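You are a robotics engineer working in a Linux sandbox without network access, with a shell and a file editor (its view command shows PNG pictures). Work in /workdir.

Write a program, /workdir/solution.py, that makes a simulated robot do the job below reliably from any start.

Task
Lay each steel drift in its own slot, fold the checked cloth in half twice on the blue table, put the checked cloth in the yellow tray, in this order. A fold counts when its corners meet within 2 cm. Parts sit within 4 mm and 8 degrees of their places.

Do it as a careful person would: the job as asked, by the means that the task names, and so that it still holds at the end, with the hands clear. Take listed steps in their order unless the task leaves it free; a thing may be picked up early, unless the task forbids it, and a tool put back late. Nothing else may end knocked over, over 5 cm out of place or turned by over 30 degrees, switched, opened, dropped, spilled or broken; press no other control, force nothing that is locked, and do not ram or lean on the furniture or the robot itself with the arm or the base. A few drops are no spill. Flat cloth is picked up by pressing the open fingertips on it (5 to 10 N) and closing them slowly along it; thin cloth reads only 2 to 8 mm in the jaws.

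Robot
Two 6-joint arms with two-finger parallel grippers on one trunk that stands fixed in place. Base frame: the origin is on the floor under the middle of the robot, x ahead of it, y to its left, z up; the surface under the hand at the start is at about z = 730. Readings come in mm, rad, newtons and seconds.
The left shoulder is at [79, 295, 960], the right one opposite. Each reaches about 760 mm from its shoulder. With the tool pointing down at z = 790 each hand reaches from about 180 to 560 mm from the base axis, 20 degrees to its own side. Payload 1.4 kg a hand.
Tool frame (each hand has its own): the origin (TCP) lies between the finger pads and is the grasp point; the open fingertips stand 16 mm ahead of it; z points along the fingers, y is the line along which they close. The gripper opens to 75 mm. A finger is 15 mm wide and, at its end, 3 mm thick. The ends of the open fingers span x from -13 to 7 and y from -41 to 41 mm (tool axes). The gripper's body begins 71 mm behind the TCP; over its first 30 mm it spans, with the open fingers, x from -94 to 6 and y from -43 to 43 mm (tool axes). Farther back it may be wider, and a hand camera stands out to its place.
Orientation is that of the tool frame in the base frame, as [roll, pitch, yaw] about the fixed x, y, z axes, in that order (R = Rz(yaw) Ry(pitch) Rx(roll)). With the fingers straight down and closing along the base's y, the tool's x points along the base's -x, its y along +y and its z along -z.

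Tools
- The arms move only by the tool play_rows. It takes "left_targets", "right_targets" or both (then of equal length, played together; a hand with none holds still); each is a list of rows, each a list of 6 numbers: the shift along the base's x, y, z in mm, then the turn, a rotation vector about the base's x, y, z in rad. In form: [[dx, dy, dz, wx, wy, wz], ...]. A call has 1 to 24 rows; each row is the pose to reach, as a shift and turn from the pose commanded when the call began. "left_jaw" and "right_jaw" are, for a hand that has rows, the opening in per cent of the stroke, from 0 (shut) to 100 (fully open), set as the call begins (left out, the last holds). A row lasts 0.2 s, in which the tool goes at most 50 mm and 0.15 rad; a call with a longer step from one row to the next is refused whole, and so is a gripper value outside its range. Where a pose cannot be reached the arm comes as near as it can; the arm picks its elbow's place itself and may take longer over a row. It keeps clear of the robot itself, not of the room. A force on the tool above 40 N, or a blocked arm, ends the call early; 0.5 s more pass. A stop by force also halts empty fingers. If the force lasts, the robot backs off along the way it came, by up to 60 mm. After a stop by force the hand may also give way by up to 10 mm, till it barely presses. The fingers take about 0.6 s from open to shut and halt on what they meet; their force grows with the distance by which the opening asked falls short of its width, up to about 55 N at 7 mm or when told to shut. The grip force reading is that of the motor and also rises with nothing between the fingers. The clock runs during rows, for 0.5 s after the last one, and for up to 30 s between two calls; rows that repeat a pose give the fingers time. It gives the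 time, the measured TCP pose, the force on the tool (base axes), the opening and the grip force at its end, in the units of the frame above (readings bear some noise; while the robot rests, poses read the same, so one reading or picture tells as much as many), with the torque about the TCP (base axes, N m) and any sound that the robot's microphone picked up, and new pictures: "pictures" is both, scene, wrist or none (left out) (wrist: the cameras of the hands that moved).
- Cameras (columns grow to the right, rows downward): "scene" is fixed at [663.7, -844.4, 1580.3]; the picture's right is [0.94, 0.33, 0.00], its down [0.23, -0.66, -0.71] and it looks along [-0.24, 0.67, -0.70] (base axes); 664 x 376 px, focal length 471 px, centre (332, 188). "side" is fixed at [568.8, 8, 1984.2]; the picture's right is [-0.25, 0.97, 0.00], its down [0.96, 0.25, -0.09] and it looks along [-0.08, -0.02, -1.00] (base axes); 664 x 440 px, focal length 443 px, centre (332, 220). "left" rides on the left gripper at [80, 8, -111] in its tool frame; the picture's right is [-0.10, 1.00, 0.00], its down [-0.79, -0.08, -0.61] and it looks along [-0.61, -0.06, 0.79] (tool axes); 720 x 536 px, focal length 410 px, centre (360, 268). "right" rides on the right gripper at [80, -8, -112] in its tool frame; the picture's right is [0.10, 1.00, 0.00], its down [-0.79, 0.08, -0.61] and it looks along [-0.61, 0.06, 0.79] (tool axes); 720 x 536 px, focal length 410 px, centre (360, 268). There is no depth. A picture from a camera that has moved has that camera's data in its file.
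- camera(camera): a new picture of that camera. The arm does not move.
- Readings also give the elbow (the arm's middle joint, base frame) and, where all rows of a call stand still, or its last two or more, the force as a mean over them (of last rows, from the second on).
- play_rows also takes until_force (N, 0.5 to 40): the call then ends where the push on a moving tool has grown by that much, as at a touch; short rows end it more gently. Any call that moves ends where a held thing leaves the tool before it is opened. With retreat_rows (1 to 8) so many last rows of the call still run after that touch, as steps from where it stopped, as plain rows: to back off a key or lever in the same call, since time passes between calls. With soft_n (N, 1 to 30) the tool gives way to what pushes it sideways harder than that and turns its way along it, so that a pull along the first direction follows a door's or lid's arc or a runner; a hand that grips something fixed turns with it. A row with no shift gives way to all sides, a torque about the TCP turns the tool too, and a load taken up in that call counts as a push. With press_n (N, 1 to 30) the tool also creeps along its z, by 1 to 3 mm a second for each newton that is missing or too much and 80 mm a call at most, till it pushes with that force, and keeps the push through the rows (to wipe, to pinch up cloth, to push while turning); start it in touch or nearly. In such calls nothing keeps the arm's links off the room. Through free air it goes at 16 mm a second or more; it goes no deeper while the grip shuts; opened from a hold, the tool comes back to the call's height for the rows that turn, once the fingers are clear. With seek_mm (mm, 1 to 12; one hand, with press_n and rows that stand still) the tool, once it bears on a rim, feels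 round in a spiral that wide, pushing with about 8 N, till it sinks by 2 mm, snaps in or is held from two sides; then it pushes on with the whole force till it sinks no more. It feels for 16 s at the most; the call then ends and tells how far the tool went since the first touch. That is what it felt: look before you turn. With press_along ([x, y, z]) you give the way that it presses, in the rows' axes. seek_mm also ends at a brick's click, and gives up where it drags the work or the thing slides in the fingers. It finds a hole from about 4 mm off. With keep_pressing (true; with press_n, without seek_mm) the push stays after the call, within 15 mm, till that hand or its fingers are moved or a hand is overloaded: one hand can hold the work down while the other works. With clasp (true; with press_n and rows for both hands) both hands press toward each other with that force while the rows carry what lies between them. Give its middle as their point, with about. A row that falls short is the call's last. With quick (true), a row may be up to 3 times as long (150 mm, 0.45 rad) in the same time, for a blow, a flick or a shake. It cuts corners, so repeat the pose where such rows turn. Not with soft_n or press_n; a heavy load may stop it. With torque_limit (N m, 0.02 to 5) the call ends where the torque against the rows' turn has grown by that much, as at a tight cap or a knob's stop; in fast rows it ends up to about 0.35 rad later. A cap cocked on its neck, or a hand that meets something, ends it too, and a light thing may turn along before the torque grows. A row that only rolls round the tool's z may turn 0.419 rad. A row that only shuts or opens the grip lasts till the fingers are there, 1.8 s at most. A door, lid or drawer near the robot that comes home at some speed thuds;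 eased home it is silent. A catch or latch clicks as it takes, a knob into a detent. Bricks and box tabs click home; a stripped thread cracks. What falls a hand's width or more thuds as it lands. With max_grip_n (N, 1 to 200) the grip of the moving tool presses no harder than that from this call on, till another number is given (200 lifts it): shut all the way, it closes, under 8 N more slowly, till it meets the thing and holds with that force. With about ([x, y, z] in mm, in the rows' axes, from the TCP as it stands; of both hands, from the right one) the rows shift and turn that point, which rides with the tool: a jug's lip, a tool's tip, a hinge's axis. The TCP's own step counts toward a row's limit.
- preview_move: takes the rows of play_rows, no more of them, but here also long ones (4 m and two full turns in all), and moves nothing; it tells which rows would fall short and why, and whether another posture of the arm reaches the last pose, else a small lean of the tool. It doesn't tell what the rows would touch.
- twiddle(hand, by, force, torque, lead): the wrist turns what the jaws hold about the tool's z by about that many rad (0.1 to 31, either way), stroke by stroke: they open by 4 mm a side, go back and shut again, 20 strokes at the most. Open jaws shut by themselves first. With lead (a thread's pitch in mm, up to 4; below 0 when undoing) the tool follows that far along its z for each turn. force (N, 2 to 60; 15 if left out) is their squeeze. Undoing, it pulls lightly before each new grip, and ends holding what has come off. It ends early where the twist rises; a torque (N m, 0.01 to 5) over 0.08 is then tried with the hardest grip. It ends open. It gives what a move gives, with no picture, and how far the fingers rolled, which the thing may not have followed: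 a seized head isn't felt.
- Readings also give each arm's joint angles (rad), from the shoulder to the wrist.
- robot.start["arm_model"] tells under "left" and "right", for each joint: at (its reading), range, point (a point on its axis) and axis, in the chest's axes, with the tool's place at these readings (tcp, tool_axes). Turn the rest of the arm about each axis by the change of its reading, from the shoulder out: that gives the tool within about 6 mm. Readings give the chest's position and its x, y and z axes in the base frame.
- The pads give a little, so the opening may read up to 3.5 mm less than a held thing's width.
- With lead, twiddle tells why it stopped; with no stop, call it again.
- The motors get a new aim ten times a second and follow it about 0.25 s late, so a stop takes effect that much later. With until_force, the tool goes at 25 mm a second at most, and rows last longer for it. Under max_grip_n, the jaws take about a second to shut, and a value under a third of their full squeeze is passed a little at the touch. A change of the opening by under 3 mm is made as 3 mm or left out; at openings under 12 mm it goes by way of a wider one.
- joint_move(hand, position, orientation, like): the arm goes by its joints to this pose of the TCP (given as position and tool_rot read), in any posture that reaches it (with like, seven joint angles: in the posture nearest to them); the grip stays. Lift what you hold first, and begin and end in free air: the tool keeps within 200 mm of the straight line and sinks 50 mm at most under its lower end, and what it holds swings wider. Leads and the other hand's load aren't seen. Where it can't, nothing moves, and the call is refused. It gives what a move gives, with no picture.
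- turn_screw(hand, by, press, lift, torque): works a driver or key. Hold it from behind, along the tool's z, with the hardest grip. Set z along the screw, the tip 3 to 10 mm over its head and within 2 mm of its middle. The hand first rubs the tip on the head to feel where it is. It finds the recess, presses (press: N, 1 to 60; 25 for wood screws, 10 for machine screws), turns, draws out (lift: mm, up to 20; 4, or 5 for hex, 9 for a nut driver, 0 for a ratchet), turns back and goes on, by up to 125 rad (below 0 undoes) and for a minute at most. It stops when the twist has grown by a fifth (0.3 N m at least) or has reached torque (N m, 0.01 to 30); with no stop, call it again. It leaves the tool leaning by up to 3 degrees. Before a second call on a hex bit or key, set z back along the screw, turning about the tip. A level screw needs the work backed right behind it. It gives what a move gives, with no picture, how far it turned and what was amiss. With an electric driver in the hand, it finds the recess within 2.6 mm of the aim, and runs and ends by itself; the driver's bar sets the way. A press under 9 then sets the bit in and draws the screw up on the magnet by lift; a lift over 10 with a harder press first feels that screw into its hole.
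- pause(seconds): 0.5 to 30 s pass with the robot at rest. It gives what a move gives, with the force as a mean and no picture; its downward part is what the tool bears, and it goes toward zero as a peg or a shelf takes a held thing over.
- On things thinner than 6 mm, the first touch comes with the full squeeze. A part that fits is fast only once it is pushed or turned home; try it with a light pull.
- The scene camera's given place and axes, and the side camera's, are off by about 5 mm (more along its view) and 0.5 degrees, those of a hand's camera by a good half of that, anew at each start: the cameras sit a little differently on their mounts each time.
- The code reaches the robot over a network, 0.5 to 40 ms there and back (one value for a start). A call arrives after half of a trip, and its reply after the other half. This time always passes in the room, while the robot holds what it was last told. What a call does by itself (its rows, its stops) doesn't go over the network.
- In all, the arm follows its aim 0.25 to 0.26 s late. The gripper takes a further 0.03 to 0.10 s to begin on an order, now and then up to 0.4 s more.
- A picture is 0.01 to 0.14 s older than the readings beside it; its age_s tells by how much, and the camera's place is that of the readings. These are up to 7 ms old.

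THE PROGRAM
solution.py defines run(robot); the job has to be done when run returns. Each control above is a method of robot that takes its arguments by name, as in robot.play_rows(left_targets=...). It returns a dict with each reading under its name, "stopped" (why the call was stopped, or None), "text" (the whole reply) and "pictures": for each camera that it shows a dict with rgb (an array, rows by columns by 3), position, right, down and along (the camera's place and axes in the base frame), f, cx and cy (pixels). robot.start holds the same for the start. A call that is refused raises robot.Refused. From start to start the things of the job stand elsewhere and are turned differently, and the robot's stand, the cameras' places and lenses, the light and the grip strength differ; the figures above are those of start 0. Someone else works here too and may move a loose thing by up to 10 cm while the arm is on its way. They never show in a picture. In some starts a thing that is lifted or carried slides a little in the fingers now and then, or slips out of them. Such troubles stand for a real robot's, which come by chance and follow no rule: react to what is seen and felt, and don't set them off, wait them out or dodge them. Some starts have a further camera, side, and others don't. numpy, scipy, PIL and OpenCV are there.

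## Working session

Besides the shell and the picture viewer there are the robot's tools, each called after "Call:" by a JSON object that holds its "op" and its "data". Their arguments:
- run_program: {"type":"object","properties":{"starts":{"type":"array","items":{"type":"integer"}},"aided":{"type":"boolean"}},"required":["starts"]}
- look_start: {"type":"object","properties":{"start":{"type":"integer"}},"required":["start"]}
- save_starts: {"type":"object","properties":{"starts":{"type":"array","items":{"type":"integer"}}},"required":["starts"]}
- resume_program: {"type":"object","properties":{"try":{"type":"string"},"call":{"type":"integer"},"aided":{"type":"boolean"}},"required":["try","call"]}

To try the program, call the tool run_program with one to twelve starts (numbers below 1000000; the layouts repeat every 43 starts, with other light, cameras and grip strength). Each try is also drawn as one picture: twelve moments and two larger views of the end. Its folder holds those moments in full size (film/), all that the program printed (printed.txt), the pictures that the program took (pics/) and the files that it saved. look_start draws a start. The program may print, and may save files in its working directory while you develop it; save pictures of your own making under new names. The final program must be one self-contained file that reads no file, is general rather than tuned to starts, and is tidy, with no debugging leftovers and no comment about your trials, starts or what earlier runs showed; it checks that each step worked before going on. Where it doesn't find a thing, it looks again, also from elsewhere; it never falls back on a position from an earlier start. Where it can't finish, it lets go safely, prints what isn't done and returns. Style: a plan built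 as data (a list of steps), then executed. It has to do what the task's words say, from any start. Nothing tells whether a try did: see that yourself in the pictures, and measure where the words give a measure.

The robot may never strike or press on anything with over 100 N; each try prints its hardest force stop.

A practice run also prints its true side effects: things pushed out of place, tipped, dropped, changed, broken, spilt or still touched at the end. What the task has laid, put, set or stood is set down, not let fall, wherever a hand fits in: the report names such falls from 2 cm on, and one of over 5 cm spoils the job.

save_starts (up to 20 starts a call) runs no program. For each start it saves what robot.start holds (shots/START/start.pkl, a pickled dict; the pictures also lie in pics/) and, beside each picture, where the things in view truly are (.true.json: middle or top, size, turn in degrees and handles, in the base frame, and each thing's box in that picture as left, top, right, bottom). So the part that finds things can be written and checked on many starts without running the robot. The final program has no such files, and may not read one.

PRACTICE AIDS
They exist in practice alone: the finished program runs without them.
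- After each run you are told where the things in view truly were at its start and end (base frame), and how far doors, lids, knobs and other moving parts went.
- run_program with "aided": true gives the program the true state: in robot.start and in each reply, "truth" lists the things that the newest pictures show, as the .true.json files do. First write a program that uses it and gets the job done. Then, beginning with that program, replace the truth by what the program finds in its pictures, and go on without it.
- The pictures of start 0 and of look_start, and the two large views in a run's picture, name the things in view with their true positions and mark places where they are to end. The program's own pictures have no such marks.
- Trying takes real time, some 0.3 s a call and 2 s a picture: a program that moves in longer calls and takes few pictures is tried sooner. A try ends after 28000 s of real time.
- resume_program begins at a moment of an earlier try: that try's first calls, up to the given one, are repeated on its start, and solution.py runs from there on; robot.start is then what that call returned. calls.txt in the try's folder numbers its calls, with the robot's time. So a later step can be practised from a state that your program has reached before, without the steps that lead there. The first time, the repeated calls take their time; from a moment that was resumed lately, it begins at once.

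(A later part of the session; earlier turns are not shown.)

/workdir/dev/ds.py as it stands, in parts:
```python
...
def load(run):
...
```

```bash
cd /workdir; cat src/60_cloth.py; cat src/40_survey.py; cat dev/mm.py; cat dev/e28.py; ls runs | tail -20; grep -h -E " [tT] |bottom|near" runs/070_start10/dbg.txt runs/070_start21/dbg.txt runs/070_start5/dbg.txt
```

```text
# ---------------------------------------------------------------- the cloth

CLOTH = 317.0
TRAY, TRAY_RIM = 225.0, 30.0


def plan_colours(table, view, z=TABLE + 1):
    """The picture as a plan view, in log colours measured from those of the bare table, and where it shows anything."""
    points = PLAN_VIEW + np.float32([0, 0, z - TABLE])
    colours, shown = sample(view.log, view.project(points)), view.shows(points)
    shown &= view.pose.p[2] - z > 0.4 * norm(points - view.pose.p)
    bare = shown & (table.weight > 0)
    usual = np.percentile(warmth(colours[bare]), 50) if bare.any() else 0
    bare &= warmth(colours) <= usual + 0.3
    colours = colours - np.median(colours[bare if bare.any() else shown], 0)
    return np.moveaxis(colours * shown[..., None], 2, 0), shown & (colours.max(2) > -0.55)


def largest(mask, worth):
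    count, labels = cv2.connectedComponents(mask.astype(np.uint8))
    sums = np.bincount(labels.ravel(), (worth * mask).ravel(), count)
    return (labels == sums.argmax()) & (sums.max() > 0)


def cloth_marks(table, view, z=TABLE + 1):
    """Where a picture shows cloth colours, where red checks, and where anything but the dark hands."""
    (red, green, blue), shown = plan_colours(table, view, z)
    mask = ((2 * red - 2 * green + blue > 0.36) & table.holds(PLAN_VIEW, -5)).astype(np.uint8)
    for operation, radius in ((cv2.MORPH_OPEN, 1), (cv2.MORPH_CLOSE, 5), (cv2.MORPH_OPEN, 2)):
        mask = cv2.morphologyEx(mask, operation, disk(radius))
    return mask > 0, red - green > 0.45, shown


def cloth_mask(table, *views, z=TABLE + 1):
    """The ground that the cloth covers: some picture shows cloth there, and none shows anything else."""
    cloth, checks, shown = np.moveaxis([cloth_marks(table, view, z) for view in views], 1, 0)
    mask = cloth.any(0) & ~(shown & ~cloth).any(0)
    return largest(cv2.morphologyEx(mask.astype(np.uint8), cv2.MORPH_OPEN, disk(3)), checks.any(0))


def outline_of(mask):
    contours = cv2.findContours(mask.astype(np.uint8), cv2.RETR_EXTERNAL, cv2.CHAIN_APPROX_NONE)[0]
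    return point_of(max(contours, key=len)[:, 0])


def four_corners(outline):
    """Corners of a four-sided outline: near right, far right, far left, near left."""
    box = cv2.boxPoints(cv2.minAreaRect(outline.astype(np.float32))).astype(float)
    turn = np.arctan2(*(box - box.mean(0)).T[::-1])
    box = box[np.argsort(turn)]
    lines = []
    for a, b in zip(box, np.roll(box, -1, 0)):
        along = unit(b - a)
        out = np.array([along[1], -along[0]])
        t, depth = (outline - a) @ along / norm(b - a), (a - outline) @ out
        vx, vy, x, y = cv2.fitLine(outline[(abs(t - 0.5) < 0.4) & (depth < 35)].astype(np.float32),
                                   cv2.DIST_HUBER, 0, 0.01, 0.01).ravel()
        lines.append([-vy, vx, vx * y - vy * x])
    lines = np.array(lines)
    return np.array([np.linalg.solve(lines[[i - 1, i], :2], lines[[i - 1, i], 2]) for i in range(4)])


Patch = namedtuple("Patch", "centre yaw size filling")


def patch_of(mask):
    """The rectangle that a mask shows; its yaw is within 45 degrees of straight ahead."""
    c = four_corners(outline_of(mask))
    ahead, left = (c[1] - c[0] + c[2] - c[3]) / 2, (c[3] - c[0] + c[2] - c[1]) / 2
    yaw = heading(unit(ahead) * norm(ahead) + [left[1], -left[0]])
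    return Patch(c.mean(0), yaw, np.array([norm(ahead), norm(left)]), mask.sum() * CELL ** 2 / norm(ahead) / norm(left))


def plan_points(patch, points):
    return flat_pose(at(patch.centre, 0), patch.yaw)(np.c_[points, np.zeros(len(points))])[:, :2]


def gap_to(patch, points):
    """How far the nearest of these points lies outside the rectangle."""
    local = (np.asarray(points)[:, :2] - patch.centre) @ rot(UP * patch.yaw)[:2, :2]
    return (abs(local) - patch.size / 2).max(1).min()


def rim_of(patch):
    corners = np.array([[-1, -1], [1, -1], [1, 1], [-1, 1], [-1, -1]]) * patch.size / 2
    return plan_points(patch, np.vstack([np.linspace(a, b, 20) for a, b in zip(corners, corners[1:])]))


def tray_mask(table, *views):
    yellow, other = False, False
    for view in views:
        (_, green, blue), shown = plan_colours(table, view, TABLE + TRAY_RIM)
        mask = cv2.morphologyEx((green - blue > 0.55).astype(np.uint8), cv2.MORPH_CLOSE, disk(3)) > 0
        yellow, other = yellow | mask, other | (shown & ~mask)
    mask = cv2.morphologyEx((yellow & ~other).astype(np.uint8), cv2.MORPH_OPEN, disk(2))
    return largest(mask * table.holds(PLAN_VIEW, -20), np.ones(mask.shape))


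# ---------------------------------------------------------------- getting to know the arms

def calibrate(rig):
    """Map the table, then let both hands look at it from several sides to learn their true poses."""
    rig.park(*rig.arms)
    scene = rig.scene()
    table = rig.table = Table(scene)
    near, middle = table.near_corner[0], table.far_corner[1] - TABLE_SIZE[1] / 2
    looks = {rig.left: [(500, 250, 900, 0.0, 0.2), (near + 90, middle + 230, 880, 0.0, 0.0),
                        (near + 170, middle + 400, 880, -0.9, 0.0), (near + 190, middle + 130, 880, 0.9, 0.0),
                        (560, 200, 820, -0.3, 0.4)],
             rig.right: [(500, -250, 900, 0.0, 0.2), (400, 0, 880, 0.9, 0.0), (380, -230, 860, 1.8, 0.0),
                         (560, -130, 820, 0.3, 0.4)]}
    taken = []
    for arm, places in looks.items():
        for *p, yaw, tilt in places:
            pose = hand_pose(p, yaw, tilt)
            if arm.joints_for(pose) is not None:
                rig.move({arm: [pose]}, jaw=STROKE)
                taken.append((arm, arm.q, rig.look(arm)))
        rig.park(arm)
    for _ in range(3):
        tilt = sum((view.fix.scene_tilt for _, _, view in taken if view.fix), np.eye(2, 3) / 0.01 ** 2)
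        scene.pose = scene.pose.moved(np.r_[0, 0, 0, 2 * np.linalg.solve(tilt[:, :2], tilt[:, 2]), 0])
        rig.table = Table(scene)
        for arm in rig.arms:
            arm.fixes = []
        for arm, q, view in sorted(taken, key=lambda look: look[2].fix is None):
            if not view.fix and arm.fixes:
                view.pose = arm.forward(q)[0].moved(arm.error(q)) * arm.mount
            rig.place(arm, q, view)
    for arm in rig.arms:
        if len(arm.fixes) < 2:
            raise Trouble(f"the {arm.name} hand's camera cannot find the table")
    return [view for arm, _, view in taken if arm is rig.left]
import pickle,sys,cv2,numpy as np,glob
# usage: mm.py ncols run:idx:cam ...   (idx may be negative; zoomed on the cloth)
ims=[]
for a in sys.argv[2:]:
    r,i,c=a.split(':'); d=sorted(glob.glob(f'runs/{r}*'))[0]; log=pickle.load(open(d+'/log.pkl','rb')); i=int(i); i=max(j for j in range(i%len(log)+1) if c in log[j][2].get('pictures',{})); o=log[i][2]; p=o['pictures'][c]; r_=p['rgb'][:,:,::-1]
    if c in('scene','side'):
        T=[t for t in o.get('truth') or [] if t['name']=='checked cloth']
        X=np.array(T[0].get('centre',T[0].get('middle')) if T else [450,-60,730.],float); q=X-p['position']; u=p['f']*(q@p['right'])/(q@p['along'])+p['cx']; v=p['f']*(q@p['down'])/(q@p['along'])+p['cy']
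        k=2.9; im=cv2.warpAffine(r_,np.array([[k,0,240-k*u],[0,k,160-k*v]]),(480,320),flags=cv2.INTER_CUBIC)
    else: im=cv2.resize(r_[:480],(480,320),interpolation=cv2.INTER_AREA)
    cv2.putText(im,f'{d[5:]} {i} {c}',(5,18),0,0.6,(0,255,0),2); ims.append(im)
n=int(sys.argv[1])
while len(ims)%n: ims.append(ims[0]*0)
cv2.imwrite('dev/m1.png',np.vstack([np.hstack(ims[i:i+n]) for i in range(0,len(ims),n)]))
def cs(rig, pictures='scene'):
    rig.stay(rig.arms, 1, pictures=pictures); return np.array(REC[0].truth['checked cloth']['own_corners'])
def facing(rig, spots, yaw, along, height, lean=0.0, tilt=0.0):
    return {a: leaning(at(p + along * toward(yaw), TABLE + height), yaw - a.side * np.pi / 2, tilt, yaw, lean) for a, p in zip(rig.arms, spots)}
def grab(C, c, W, inner, F, soft, half=136):
    rig = C.rig; yaw = heading(c[0] - c[1]) - np.pi / 2; mid = c[:2, :2].mean(0)
    spots = [Track(mid, yaw).point(0, a.side * half) for a in rig.arms]
    views = C.hover(facing(rig, spots, yaw, inner - W / 2, 1), W)
    spots = [p + toward(yaw) * (24.5 - C.cover_of(v, Track(p, yaw), np.arange(-24, 25), range(-9, 10, 3)).sum()) for p, v in zip(spots, views)]
    goals = facing(rig, spots, yaw, inner - W / 2, 1.5, 0.02); C.touch(goals, F)
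    if soft:
        rig.stay(rig.arms, 12, jaw=0, max_grip_n=7)
        rig.press({a: Pose(at(a.pose.p, goals[a].p[2]), goals[a].R) for a in rig.arms}, -UP); rig.stay(rig.arms, 3); rig.stay(rig.arms, 3, jaw=0, max_grip_n=60)
    else: rig.stay(rig.arms, 8, jaw=0, max_grip_n=60)
    return [a.pose(TIP)[:2] for a in rig.arms], yaw, np.array([(a.pose(TIP)[:2] - p) @ toward(yaw) for a, p in zip(rig.arms, spots)])
def go(R):
    rig = Rig(R); calibrate(rig); C = Laundry(rig, flat_pose([600, 300, 746], 0)); dbg('board', np.array([600., 300, 746]), 0.0)
    k = ticket('r'); G = [(52, 44, 7, 0), (52, 44, 10, 1), (46, 34, 10, 1), (46, 52, 7, 0)][k % 4]; print('grip', G)
    c = cs(rig); dump_rig(rig, 'rig2.pkl')
    for lean, h, W in np.roll([(0.25, 12, 40), (0.6, 9, 40), (0.6, 25, 40), (0.1, 25, 70), (0.4, 18, 60)], k, 0):
      try:
        spots, yaw, moved = grab(C, c, *G); u = toward(yaw)
        C.go([facing(rig, spots, yaw, 0, 25), facing(rig, spots, yaw, 10, 60, lean)], pace=12); cs(rig, 'both'); j = [a.opening for a in rig.arms]; n0 = R.n
        C.go([facing(rig, spots, yaw, -5, 35, lean), facing(rig, spots, yaw, -10, h, lean)], pace=12, hold=1); m = cs(rig, 'both')
        tips = np.array([a.pose(TIP)[:2] for a in rig.arms])
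        rig.stay(rig.arms, 5, jaw=W); cs(rig, 'wrist')
        C.go([facing(rig, spots, yaw, -10 - o, h + z, lean) for o, z in ((12, 22), (15, 70))], pace=12); c = cs(rig, 'both')
        print(n0, (lean, h, W), 'jaws', *j, 'hand', moved.round(), 's', (316 - (m[[3, 2], :2] - tips) @ u).round(), 'held', ((m[:2, :2] - tips) @ u).round(), 'u', ((c[:2, :2] - tips) @ u).round(), 'len', norm(c[[3, 2]] - c[:2]).round(), int(norm(c[0] - c[1])), 'top', int(R.truth['checked cloth']['top_z'] - 730))
      except Trouble as e: print(e); break
066_start28
066_start42
066_start7
067_start18
068_start12
068_start33
068_start39
068_start8
069_start0
069_start13
069_start17
069_start2
069_start22
069_start35
070_start10
070_start21
070_start26
070_start38
070_start5
070_start9
169 near [ 4.6 -1.2] [4.2 0.3] 271.49
176 T scoop 2.9 2.3 jaws 2.2 2.3 at 22.17 24.94
180 t hang 337,269,286 340,-39,293 348,-39,5 341,274,10 jaws 2.2 2.3
183 t spread 463,267,83 462,-40,89 342,-45,0 338,273,0 jaws 2.2 2.3
185 bottom [-22.1  -6.8] [-17.9   1.2] 272.72 280.76
189 t landed 374,265,15 374,-43,20 338,-47,0 334,270,0 jaws 2.2 2.3
193 T fold1 L -2,10,-2 R -4,-3,-9 top 10 jaws 54.9 55.3
204 T scoop 26.5 jaws 2.3 at 15.34
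206 t over 360,27,89 332,-20,9 327,-23,0 379,72,87 jaws 2.3 55.3
209 t landed 347,-6,26 329,-21,9 325,-24,0 385,29,31 jaws 2.3 55.3
213 T fold2 -3,-1 24,1 19,-22 ALL 33 top 38
211 near [  2.1 -11.4] [ 6.1 -5.6] 267.66
220 T scoop 2.9 2.9 jaws 2.3 2.3 at 23.45 22.78
223 t hang 232,259,290 236,-48,288 233,-49,10 230,264,15 jaws 2.3 2.3
225 t spread 354,262,87 359,-49,85 234,-51,0 236,267,0 jaws 2.3 2.3
227 bottom [-15.5  -1.5] [-19.7   5.1] 267.25 273.82
231 t landed 270,261,14 268,-50,14 228,-54,0 229,263,0 jaws 2.3 2.3
235 T fold1 L -27,2,-2 R -25,-4,-1 top 22 jaws 54.9 55.4
248 T scoop 27.2 jaws 2.3 at 14.02
250 t over 241,31,60 252,-44,2 227,-48,0 249,52,74 jaws 2.3 55.4
254 t landed 244,-5,22 248,-48,1 226,-52,0 283,-7,46 jaws 2.3 55.4
258 T fold2 -23,-4 21,34 -3,40 ALL 76 top 51
170 near [ 0.7 -9.5] [ 6.7 -3.6] 267.65
179 T scoop 2.9 2.8 jaws 2.2 2.1 at 24.36 26.23
183 t hang 293,254,281 300,-53,291 313,-58,3 305,259,1 jaws 2.2 2.1
185 t spread 415,255,80 419,-53,89 308,-58,0 302,260,0 jaws 2.2 2.1
187 bottom [-32.8   2. ] [-33.9   2. ] 274.89 274.89
191 t landed 318,255,14 316,-54,20 308,-58,0 302,259,0 jaws 2.2 2.1
195 T fold1 L 3,7,-4 R 27,-7,-21 top 23 jaws 54.7 54.5
208 T scoop 29.5 jaws 2.1 at 10.67
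210 t over 277,36,44 287,-27,22 313,-40,0 414,165,0 jaws 2.1 54.5
214 t landed 303,-35,14 279,-35,20 306,-50,0 430,133,0 jaws 2.2 54.5
218 T fold2 27,-16 151,171 17,2 ALL 229 top 40
```

```bash
cd /workdir; cat dev/old_fold_v3.py | sed -n '/def put_away/,$p'; sed -n 1,60p src/10_geom.py
```

```text
    def put_away(self):
        rig, arm = self.rig, self.rig.right
        self.find_tray()
        packet = self.find()
        track = self.scoop(arm, hem_track(packet, -1, X['bias']), 0.17)
        bed = Track(plan_points(self.tray, [[X['bias'], -44]])[0], self.tray.yaw + np.pi / 2)
        tilt = next(tilt for tilt in np.arange(0, 0.7, 0.05) if rig.reaches(arm, bed.hand(-20, 70, 0.2, tilt), bed.hand(-20, 10, 0.2, tilt)))
        way = bed.way + np.clip(wrap(heading(track.point(60) - bed.point(110)) - bed.way), -0.5, 0.5)
        stops = [Track(track.point(20), (way + track.way) / 2).hand(0, 95, 0.1, tilt / 2),
                 Track(bed.point(110), (way + bed.way) / 2).hand(0, 95, 0.2, tilt)]
        rig.move({arm: stops + [bed.hand(along, height, 0.2, tilt) for along, height in ((55, 68), (10, 30), (0, 15))]}, pace=15)
        truth('laid', rig)
        rig.stay([arm], 4, jaw=45)
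        rig.move({arm: [bed.hand(along, height, 0.2, tilt) for along, height in ((-20, 22), (-22, 60), (0, 120))]}, pace=12)
import copy
import itertools
import re
from collections import namedtuple

import cv2
import numpy as np
from scipy.ndimage import gaussian_filter1d
from scipy.optimize import least_squares
from scipy.spatial.transform import Rotation

TABLE = 730.0
UP = np.array([0.0, 0.0, 1.0])


class Trouble(Exception):
    """A step cannot be finished."""


# ---------------------------------------------------------------- geometry

def rot(vector):
    return cv2.Rodrigues(np.asarray(vector, float))[0]


def rotvec(matrix):
    return Rotation.from_matrix(matrix).as_rotvec()


def norm(v):
    return np.linalg.norm(v, axis=-1)


def unit(v):
    return np.asarray(v, float) / (norm(v)[..., None] + 1e-12)


def heading(v):
    return np.arctan2(v[1], v[0])


def toward(angle):
    return np.array([np.cos(angle), np.sin(angle)])


def wrap(angle, period=2 * np.pi):
    return (angle + period / 2) % period - period / 2


def at(xy, z):
    return np.array([xy[0], xy[1], z], float)


class Pose:
    """A frame: origin p and axes in the columns of R."""

    def __init__(self, p, R):
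        self.p, self.R = np.array(p, float), np.array(R, float)

    def __call__(self, points):
```

```bash
cd /workdir; python3 dev/mm.py 3 070_start10:189:left 070_start10:189:right 070_start10:193:scene 070_start21:231:left 070_start21:231:right 070_start21:235:scene 070_start5:191:left 070_start5:191:right 070_start5:195:scene
```

```text
(no output)
```

View /workdir/dev/m1.png

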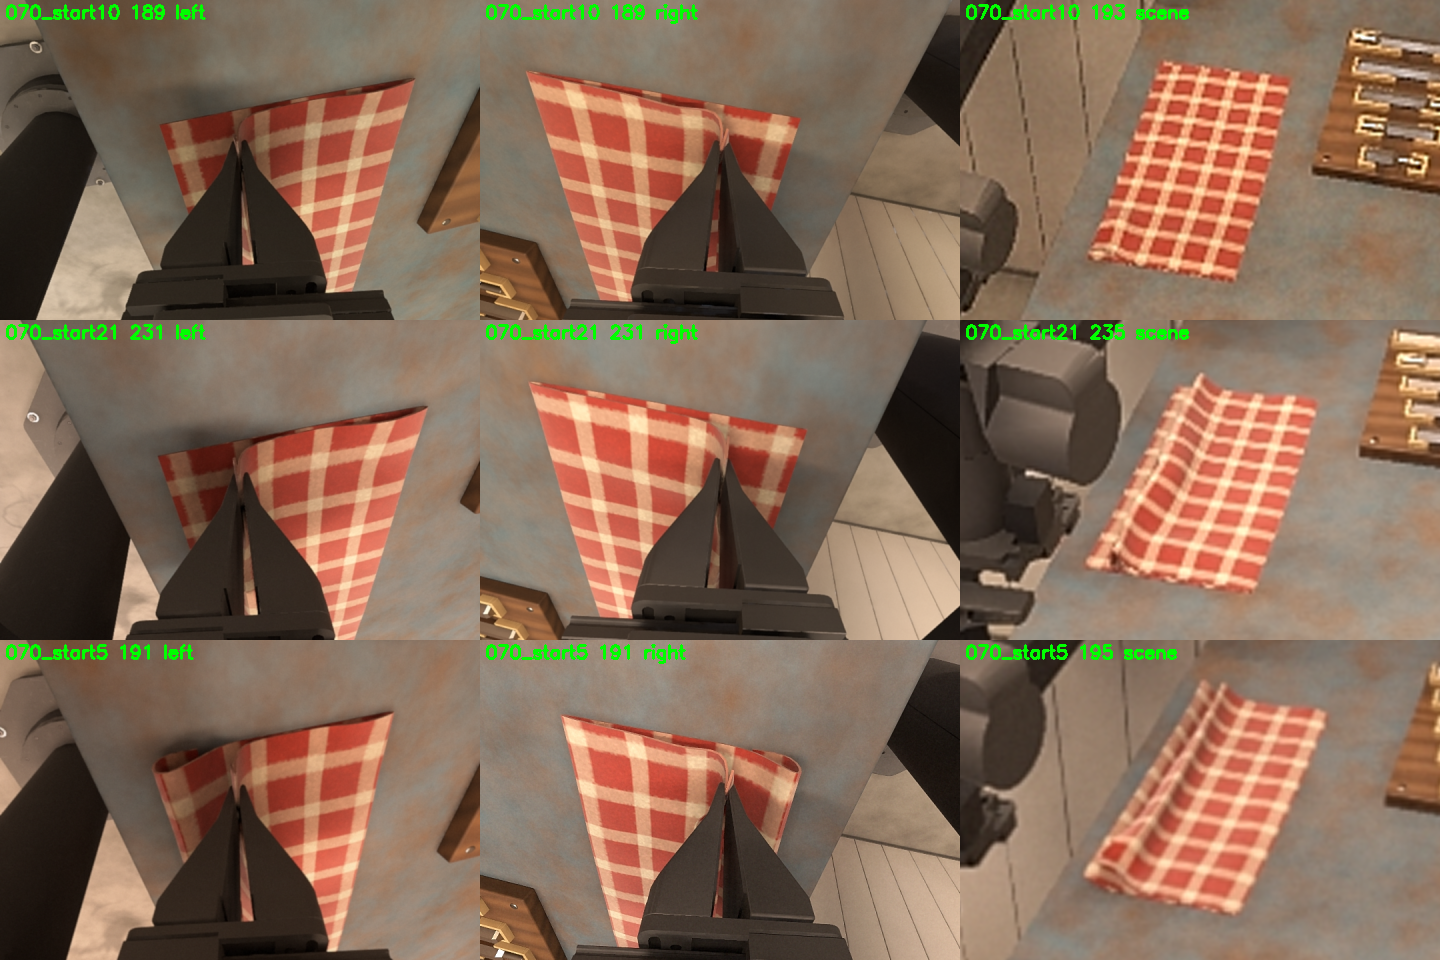

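```bash
cd /workdir; sed -n '/def first_fold/,/def put_away/p' dev/old_fold_v3.py; for r in 052 053 054 055 056 057 058 059 060; do for d in runs/${r}_*; do echo $d $(grep -h -E " T (fold1|fold2|end|FAILED)" $d/dbg.txt 2>/dev/null | cut -d' ' -f3- | sed 's/jaws.*//' | cut -c1-70| tr '\n' '|'); done; done
```

```text
    def first_fold(self):
        rig = self.rig
        self.find_tray()
        cloth = self.find(False)
        if cloth.centre[0] > 492:
            self.draw_near(cloth, cloth.centre[0] - max(self.table.near_corner[0] + 172, 455) + 5)
        cloth = self.find()
        place = self.place_for_strip()
        pinch = self.pair(cloth.centre, cloth.yaw, 0, 0, half=126)
        self.hover(pinch, X['W1'])
        self.touch(pinch, 5)
        outward = at(toward(cloth.yaw + np.pi / 2), 0)
        rig.press(pinch, {arm: -3 * UP + X['stretch'] * arm.side * outward for arm in rig.arms})
        rig.press(pinch, {arm: (2 - X['F1']) * UP + 2 * arm.side * outward for arm in rig.arms}, rows=3)
        truth('pressed', rig)
        rig.stay(rig.arms, 8, jaw=0, max_grip_n=60)
        truth('pinched', rig)
        taut = (rig.left.pose(TIP) - rig.right.pose(TIP)) @ outward / 2 + X['pull']
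        dbg('taut', taut, *[(arm.pose(TIP)[:2] - cloth.centre) @ toward(cloth.yaw) for arm in rig.arms])
        up = [self.pair(cloth.centre + (place.centre - cloth.centre) * t, cloth.yaw + (place.yaw - cloth.yaw) * t, *row, taut)
              for t, *row in LIFT]
        down = [self.pair(place.centre, place.yaw, *row, taut) for row in LAY_DOWN]
        off = [self.pair(place.centre, place.yaw, *row, taut - 3) for row in LAY_DOWN[-1:] + LEAVE]
        self.go(up[:1], pace=12)
        self.go(up[1:], pace=15, hold=3)
        truth('hanging', rig)
        self.go(down, pace=145, quick=True)
        self.go(off[:1])
        rig.stay(rig.arms, 4, jaw=20)
        self.go(off[1:], pace=15)

    def cover_of(self, view, track, along, aside):
        """The share of cloth that a picture shows at each distance along a track."""
        cloth, _, shown = cloth_marks(self.table, view, TABLE + 2)
        cells = cell_of([[track.point(a, b) for b in aside] for a in along])
        return sample((cloth & shown).astype(np.float32), cells).sum(1) / (sample(shown.astype(np.float32), cells).sum(1) + 0.1)

    def scoop(self, arm, track, lean, opening=50):
        """Take all layers by their hems: one finger scrapes along the table while the other draws them up it."""
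        rig, far = self.rig, np.sign(toward(track.way + np.pi / 2)[0])
        middle, height = opening / 2 - 9, 1 + opening / 2 * lean
        view, = self.hover({arm: track.hand(middle, height, lean)}, opening)
        along = np.arange(-24, 25)
        shift = 24.5 - self.cover_of(view, track, along, range(-12, 13, 3)).sum()
        track = Track(track.point(shift), track.way)
        self.touch({arm: track.hand(middle, height, lean)}, 12)
        rig.stay([arm], 12, jaw=0, max_grip_n=7, pictures='wrist')
        j = [arm.opening]
        middle = (arm.pose(TIP)[:2] - track.start) @ toward(track.way)
        rig.press({arm: track.hand(middle, height, lean)}, -UP)
        rig.stay([arm], 3)
        j.append(arm.opening)
        rig.stay([arm], 3, jaw=0, max_grip_n=40, pictures='wrist')
        rig.move({arm: [track.hand(middle + 8, 25, lean), track.hand(middle + 30, 52), track.hand(60, 70)]}, pace=12)
        view = rig.snap(arm)
        left = self.cover_of(view, track, range(-14, 10, 2), far * np.arange(0, 50, 4))
        dbg('scoop', arm.name, 'shift', shift, 'middle', middle, 'jaw', *j, arm.opening, 'left', left.max())
        truth('scooped', rig)
        return track

    def second_fold(self):
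        rig = self.rig
        strip = self.find()
        arm, tilt, lean = self.carrier(strip)
        dbg('release', arm.name, tilt, lean)
        track = hem_track(strip, 1, X['bias'])
        end = track.point(strip.size[1] - X['short'])
        self.scoop(arm, track, X['lean2'], X['W2'])
        goal = Track(end, track.way)
        arc = [(-165, 105, 0.2), (-95, 105, 0.5), (-40, 68, 1), (-7, 30, 1), (0, 13, 1)]
        rig.move({arm: [goal.hand(along, height, -lean * t, tilt * t) for along, height, t in arc]}, pace=15)
        truth('landed', rig)
        rig.stay([arm], 4, jaw=40)
        rig.move({arm: [goal.hand(along, height, -lean, tilt) for along, height in ((25, 18), (32, 50), (10, 110))]}, pace=12)

    def put_away(self):
runs/052_start1 end 515,-394,8 -6,9,4 -1,6,6 -1,-6,5 top 762.0 pairs 6 6 all 15 |
runs/053_start1 end 511,-391,7 9,184,5 2,-2,4 0,-4,5 top 785.0 pairs 4 186 all 188 |
runs/054_start1 end 531,-115,6 19,-27,0 21,-27,2 12,-28,3 top 754.0 pairs 30 2 all 34 |end 531,-111,6 18,-30,0 20,-30,2 11,-31,3 top 754.0 pairs 33 2 all 36 |end 513,-73,6 16,-30,0 18,-31,2 8,-32,3 top 755.0 pairs 33 3 all 36 |
runs/055_start1 end 550,-153,5 6,-10,0 8,-10,2 1,-9,3 top 748.0 pairs 9 2 all 13 |end 547,-135,5 6,-13,0 8,-13,2 1,-12,3 top 751.0 pairs 12 2 all 15 |end 547,-135,5 6,-13,0 8,-13,2 1,-12,3 top 751.0 pairs 12 2 all 15 |
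runs/056_start1
runs/057_start1
runs/058_start1
runs/059_start1
runs/060_start1
```

```bash
cd /workdir; python3 dev/mm.py 3 070_start10:204:left 070_start10:209:left 070_start10:213:scene 070_start9:195:scene 070_start38:246:scene 070_start26:176:scene 070_start9:-1:scene 070_start38:-1:scene 070_start21:-1:scene
```

```text
(no output)
```

View /workdir/dev/m1.png

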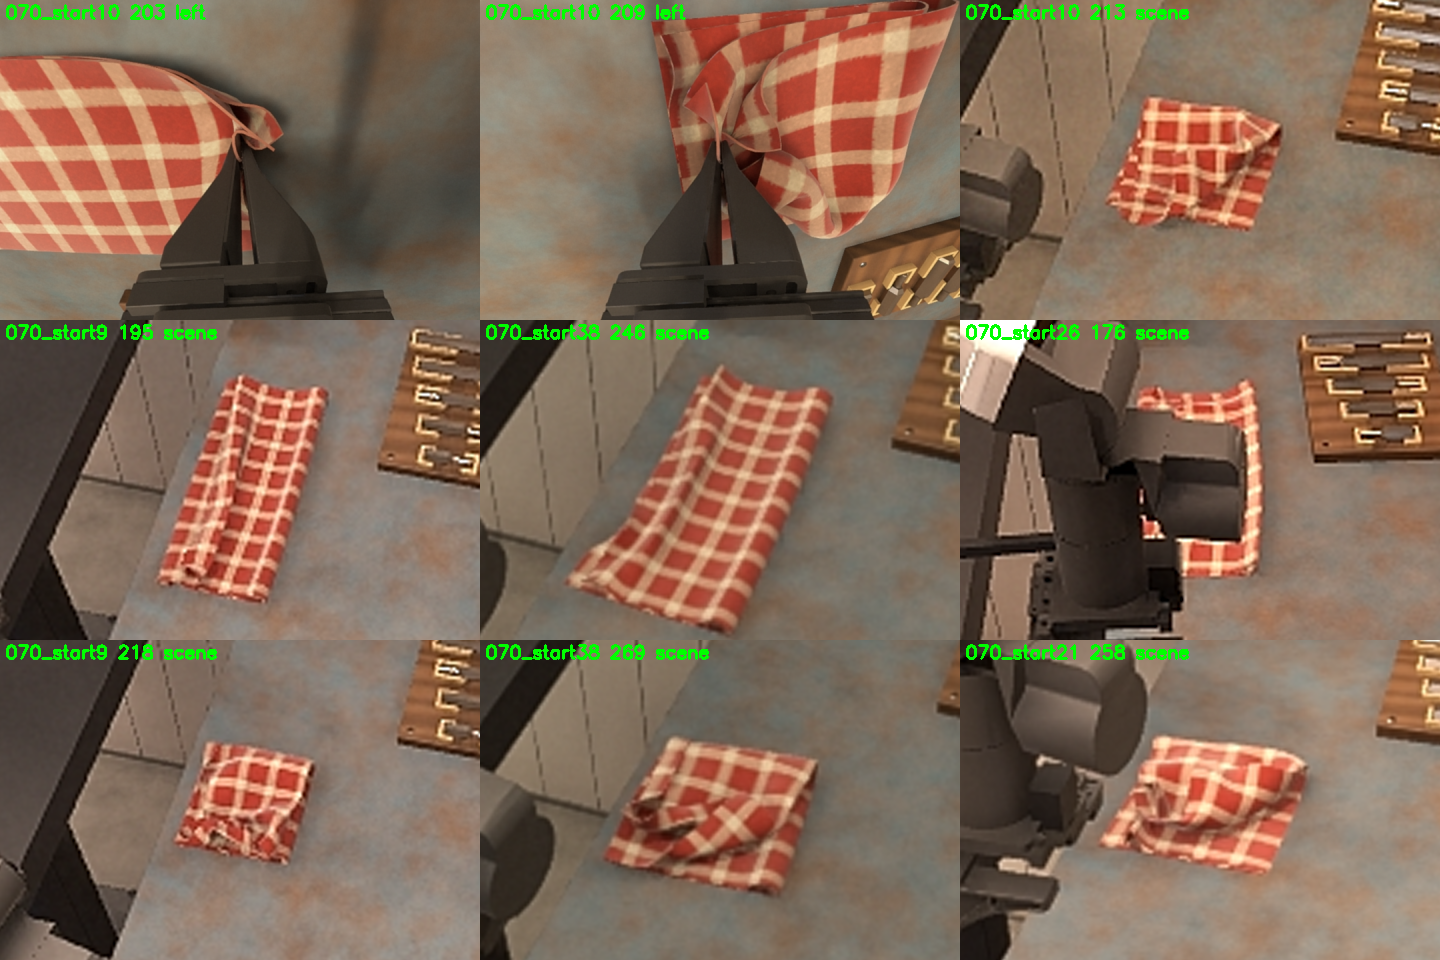

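```bash
cd /workdir; ls -la --time-style=full-iso dev/old_* dev/e2[0-8].py dev/e1[0-9].py | awk '{print $7,$9}' | cut -c1-5,19-; sed -n '/def second_fold/,/def put_away/p' dev/old_fold_v2.py; echo -----; grep -n "def " dev/old_fold_turned.py; sed -n '/def second_fold/,/def put_away/p' dev/old_fold_turned.py; for r in 036 037 038 039 040 041 042 043 044 045 046 047 048 049 050 051; do for d in runs/${r}_*; do echo $d $(ls -d --time-style=+%H:%M -l $d | awk '{print $6}') $(grep -h -E " T (fold1|fold2|end|FAILED)" $d/dbg.txt 2>/dev/null | cut -d' ' -f3- | sed 's/ [0-9-]*,.* top / /; s/jaws.*//' | cut -c1-50| tr '\n' '|' | cut -c1-150); done; done
```

```text
03:43 dev/e10.py
03:46 dev/e11.py
03:54 dev/e12.py
04:01 dev/e13.py
04:30 dev/e14.py
04:36 dev/e15.py
04:41 dev/e16.py
05:05 dev/e17.py
05:58 dev/e18.py
07:21 dev/e19.py
08:01 dev/e20.py
08:05 dev/e21.py
08:17 dev/e22.py
08:44 dev/e23.py
09:40 dev/e24.py
08:56 dev/e25.py
09:15 dev/e26.py
09:19 dev/e27.py
09:31 dev/e28.py
08:48 dev/old_cloth_v2.py
06:57 dev/old_fold_turned.py
08:48 dev/old_fold_v2.py
09:15 dev/old_fold_v3.py
    def second_fold(self):
        strip = self.find()
        dbg('cloth', strip.centre, strip.yaw, strip.size, strip.filling)
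        holds = [Hold(self.rig.right, -X['bias'], -np.pi / 2, 0.1)]
        self.fold(holds, strip.centre, strip.yaw + np.pi / 2, strip.centre + [0, 10], np.pi / 2, X['W2'], X['F2'], 4, X['G2'])

    def carry_fold(self):
        rig = self.rig
        strip = self.find()
        dbg('cloth', strip.centre, strip.yaw, strip.size, strip.filling)
        trail, end = strip.yaw + np.pi / 2, strip.size[1] / 2
        holds = [Hold(rig.right, -X['bias'], -np.pi / 2, 0.35)]
        self.touch(self.hands(holds, strip.centre, trail, end - X['inner'] + X['W'] / 2, 0), X['W'], X['F2'])
        rig.stay([rig.right], 8, jaw=0, max_grip_n=X['G2'])
        truth('pinched', rig)
        c = np.array(REC[0].truth['checked cloth']['own_corners'])[:, :2]
        tip = rig.right.pose(TIP)[:2]
        low = c[np.argsort(c @ toward(trail))[:2]].mean(0)
        side = low - toward(strip.yaw) * (79 - X['bias'])
        trail = heading(tip - side)
        strip = strip._replace(centre=side + 157 * toward(trail) - X['bias'] * toward(trail - np.pi / 2))
        goal = X['short'] - 157
        way = [(112, 25, 0.1), (85, 75, 0.15), (35, 110, 0.2), (-35, 108, X['lean'] / 2), (-90, 68, X['lean']), (goal + 6, 28, X['lean']), (goal, 12, X['lean'])]
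        def hand(s, *row):
            return self.hands([Hold(rig.right, -X['bias'], -np.pi / 2, 0.22 + 0.13 * s / 140)], strip.centre, trail, s, *row)

        self.go([hand(*row) for row in way[:4]], pace=15)
        truth('hanging', rig)
        self.go([hand(*row) for row in way[4:]], pace=15)
        truth('landed', rig)
        rig.stay([rig.right], 4, jaw=30)
        self.go([hand(*row) for row in ((goal - 55, 14, X['lean']), (goal - 60, 60, X['lean']), (goal - 40, 120, 0.2))], pace=15)
-----
12:def leaning(p, yaw, tilt, trail, lean):
22:    def __init__(self, rig, board):
26:    def find(self):
33:    def hand(self, arm, p, yaw, tilt, trail, lean):
42:    def hands(self, hold, centre, trail, along, height, lean=0.0):
52:    def go(self, stops, **options):
55:    def touch(self, goals, opening, force):
57:        def raised(height, away=0.0):
67:    def draw_near(self, cloth, distance):
76:    def places(self):
89:    def route(self, hold, centre, trail, carry, place, laid, thick):
99:    def fold(self, route, opening, force, thick):
113:    def first_fold(self):
131:    def second_fold(self):
    def second_fold(self):
        strip = self.find()
        dbg('cloth', strip.centre, strip.yaw, strip.size, strip.filling)
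        trail = wrap(strip.yaw + np.pi / 2 * (strip.size[1] > strip.size[0]), np.pi)
        hold = Hold(X['half2'], [-np.pi / 2, np.pi / 2], [0.47, 0.47])
        centre = strip.centre + X['bias'] * toward(trail)
        self.fold(self.route(hold, centre, trail, hold, np.array([445, strip.centre[1] - 10]), 0.0, 2), X['W2'], X['F2'], 2)
runs/036_start12 06:34 fold1 736.0 pairs 3 3 all 320 |
runs/037_start20 06:41 fold1 767.0 pairs 6 8 all 325 |
runs/038_start37 06:48 fold1 739.0 pairs 4 3 all 321 |
runs/039_start0 07:00 fold1 757.0 pairs 7 58 all 320 |fold2 763.0 pairs 16 55 all 57 |
runs/040_start1 07:03 fold1 735.0 pairs 3 4 all 321 |fold2 777.0 pairs 41 35 all 84 |
runs/041_start14 07:05 fold1 740.0 pairs 2 5 all 320 |
runs/042_start0 07:08 fold1 759.0 pairs 6 42 all 320 |fold2 764.0 pairs 25 45 all 51 |
runs/043_start1 07:10 fold1 759.0 pairs 13 9 all 327 |
runs/044_start14 07:12 fold1 745.0 pairs 3 4 all 319 |fold2 772.0 pairs 34 3 all 50 |
runs/045_start0 07:16 fold1 759.0 pairs 4 10 all 319 |fold2 764.0 pairs 34 11 all 34 |
runs/046_start1 07:18 fold1 736.0 pairs 2 3 all 318 |fold2 748.0 pairs 7 2 all 11 |
runs/047_start14 07:20 fold1 754.0 pairs 29 18 all 334 |fold2 776.0 pairs 182 19 all 201 |
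runs/048_start0 07:23 fold1 771.0 pairs 12 280 all 280 |fold2 768.0 pairs 8 280 all 280 |
runs/049_start12 07:25 fold1 761.0 pairs 19 23 all 336 |fold2 763.0 pairs 247 11 all 285 |
runs/050_start37 07:26 fold1 757.0 pairs 8 8 all 321 |
runs/051_start1 07:50 end 765.0 pairs 7 9 all 229 |
```

```bash
cd /workdir; grep -E " T |scoop|release" runs/046_start1/dbg.txt runs/052_start1/dbg.txt runs/055_start1/dbg.txt runs/051_start1/dbg.txt | cut -c6-170; grep -n "^X = " dev/old_fold_v3.py dev/old_fold_v2.py; python3 - <<'E'
import pickle,numpy as np
log=pickle.load(open('/workdir/runs/070_start10/log.pkl','rb'))
t=[t for t in log[-1][2]['truth'] if t['name']=='checked cloth'][0]; print(t)
m=log[0][2]['arm_model']['left']; print(np.round(m['range'],2).tolist())
E
```

```text
046_start1/dbg.txt:22 T hanging 498,174,22 88,-301,22 93,-300,21 12,5,28 top 905.0 pairs 14 5 all 315 jaws 2.4 2.4
046_start1/dbg.txt:29 T fold1 452,161,0 96,-302,0 99,-302,2 0,1,2 top 736.0 pairs 2 3 all 318 jaws 20.4 20.4
046_start1/dbg.txt:38 T pinched 447,159,0 100,-285,0 102,-285,2 -7,6,12 top 757.0 pairs 15 2 all 310 jaws 20.4 6.8
046_start1/dbg.txt:40 T hanging 493,8,97 54,-134,0 56,-134,2 -2,2,108 top 851.0 pairs 11 2 all 182 jaws 20.4 6.5
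046_start1/dbg.txt:42 T landed 512,-62,15 36,-63,0 39,-63,2 -2,-3,24 top 778.0 pairs 9 3 all 75 jaws 20.4 6.5
046_start1/dbg.txt:47 T fold2 555,-166,5 6,-7,0 8,-7,2 1,-7,3 top 748.0 pairs 7 2 all 11 jaws 20.4 30.3
052_start1/dbg.txt:9 T touch 555,-166,5 6,-7,0 8,-7,2 1,-7,3 top 748.0 pairs 7 2 all 11 jaws 20.4 50.0
052_start1/dbg.txt:11 T pinched 565,-162,27 -10,-13,0 -7,-16,7 -3,-5,24 top 767.0 pairs 6 8 all 31 jaws 20.4 3.7
052_start1/dbg.txt:13 T lifted 558,-163,77 -14,-30,32 -6,-24,56 -2,-3,75 top 816.0 pairs 4 26 all 55 jaws 20.4 3.7
052_start1/dbg.txt:15 T landed 514,-387,31 -12,-4,4 -6,-6,8 -4,-4,29 top 771.0 pairs 6 7 all 29 jaws 20.4 3.7
052_start1/dbg.txt:17 T open 515,-394,8 -6,9,4 -1,6,6 -1,-6,5 top 762.0 pairs 6 6 all 15 jaws 20.4 59.8
052_start1/dbg.txt:19 T end 515,-394,8 -6,9,4 -1,6,6 -1,-6,5 top 762.0 pairs 6 6 all 15 jaws 20.4 59.8
055_start1/dbg.txt:7 T touch 555,-166,5 6,-7,0 8,-7,2 1,-7,3 top 748.0 pairs 7 2 all 11 jaws 56.1 30.3
055_start1/dbg.txt:9 T pinched 551,-153,5 5,-9,0 7,-10,2 0,-9,3 top 750.0 pairs 9 3 all 12 jaws 0.0 30.3
055_start1/dbg.txt:11 T lifted 550,-153,5 6,-10,0 8,-10,2 1,-9,3 top 748.0 pairs 9 2 all 13 jaws 0.0 30.3
055_start1/dbg.txt:15 T end 550,-153,5 6,-10,0 8,-10,2 1,-9,3 top 748.0 pairs 9 2 all 13 jaws 50.0 30.3
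055_start1/dbg.txt:24 T touch 550,-153,5 6,-9,0 8,-10,2 0,-9,3 top 748.0 pairs 9 3 all 13 jaws 41.8 30.3
055_start1/dbg.txt:26 T pinched 547,-133,5 4,-13,0 6,-13,2 0,-12,3 top 764.0 pairs 12 2 all 14 jaws 0.0 30.3
055_start1/dbg.txt:28 T lifted 547,-135,5 6,-13,0 8,-13,2 1,-12,3 top 751.0 pairs 12 2 all 15 jaws 0.0 30.3
055_start1/dbg.txt:32 T end 547,-135,5 6,-13,0 8,-13,2 1,-12,3 top 751.0 pairs 12 2 all 15 jaws 50.0 30.3
055_start1/dbg.txt:40 T touch 547,-135,5 6,-13,0 8,-13,2 1,-12,3 top 751.0 pairs 12 2 all 15 jaws 55.8 30.3
055_start1/dbg.txt:42 T pinched 547,-135,5 6,-13,0 8,-13,2 1,-12,3 top 751.0 pairs 12 2 all 15 jaws 0.0 30.3
055_start1/dbg.txt:44 T lifted 547,-135,5 6,-13,0 8,-13,2 1,-12,3 top 751.0 pairs 12 2 all 15 jaws 0.0 30.3
055_start1/dbg.txt:48 T end 547,-135,5 6,-13,0 8,-13,2 1,-12,3 top 751.0 pairs 12 2 all 15 jaws 49.6 30.3
051_start1/dbg.txt:10 T pinched 537,-146,25 24,-38,0 24,-40,2 4,-15,16 top 768.0 pairs 17 2 all 52 jaws 20.4 2.4
051_start1/dbg.txt:12 T lifted 552,-168,77 8,-20,0 9,-21,2 -4,-16,64 top 822.0 pairs 21 2 all 79 jaws 20.4 2.4
051_start1/dbg.txt:14 T landed 486,-375,40 65,182,0 65,173,0 2,-15,25 top 771.0 pairs 21 9 all 208 jaws 20.4 2.4
051_start1/dbg.txt:16 T open 500,-417,10 51,224,0 51,215,0 2,1,4 top 765.0 pairs 6 9 all 229 jaws 20.4 59.5
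051_start1/dbg.txt:18 T end 500,-417,11 51,224,0 51,215,0 2,1,4 top 765.0 pairs 7 9 all 229 jaws 20.4 59.5
dev/old_fold_v3.py:5:X = dict(W1=40, F1=10, stretch=4, pull=2, short=36, bias=20, lean2=0.09, W2=50)
dev/old_fold_v2.py:8:X = dict(W1=38, pull=12, short=38, half=132, W2=75, F2=7, G2=60, bias=20, lean=0.7, inner=38, W=50, land=0)
{'name': 'checked cloth', 'centre': [401.0, 48.0, 737.0], 'corners': [[325.0, -23.0, 731.0], [483.0, -26.0, 731.0], [485.0, 114.0, 749.0], [330.0, 125.0, 748.0]], 'top_z': 768.0, 'own_corners': [[347.0, -44.0, 745.0], [328.0, -22.0, 736.0], [325.0, -23.0, 731.0], [352.0, -21.0, 745.0]], 'lies_open': 0.26}
[[-2.58, 3.02], [-1.54, 2.06], [0.0, 0.0], [0.03, 3.05], [-1.54, 1.54], [0.03, 3.11], [-2.06, 2.06]]
```

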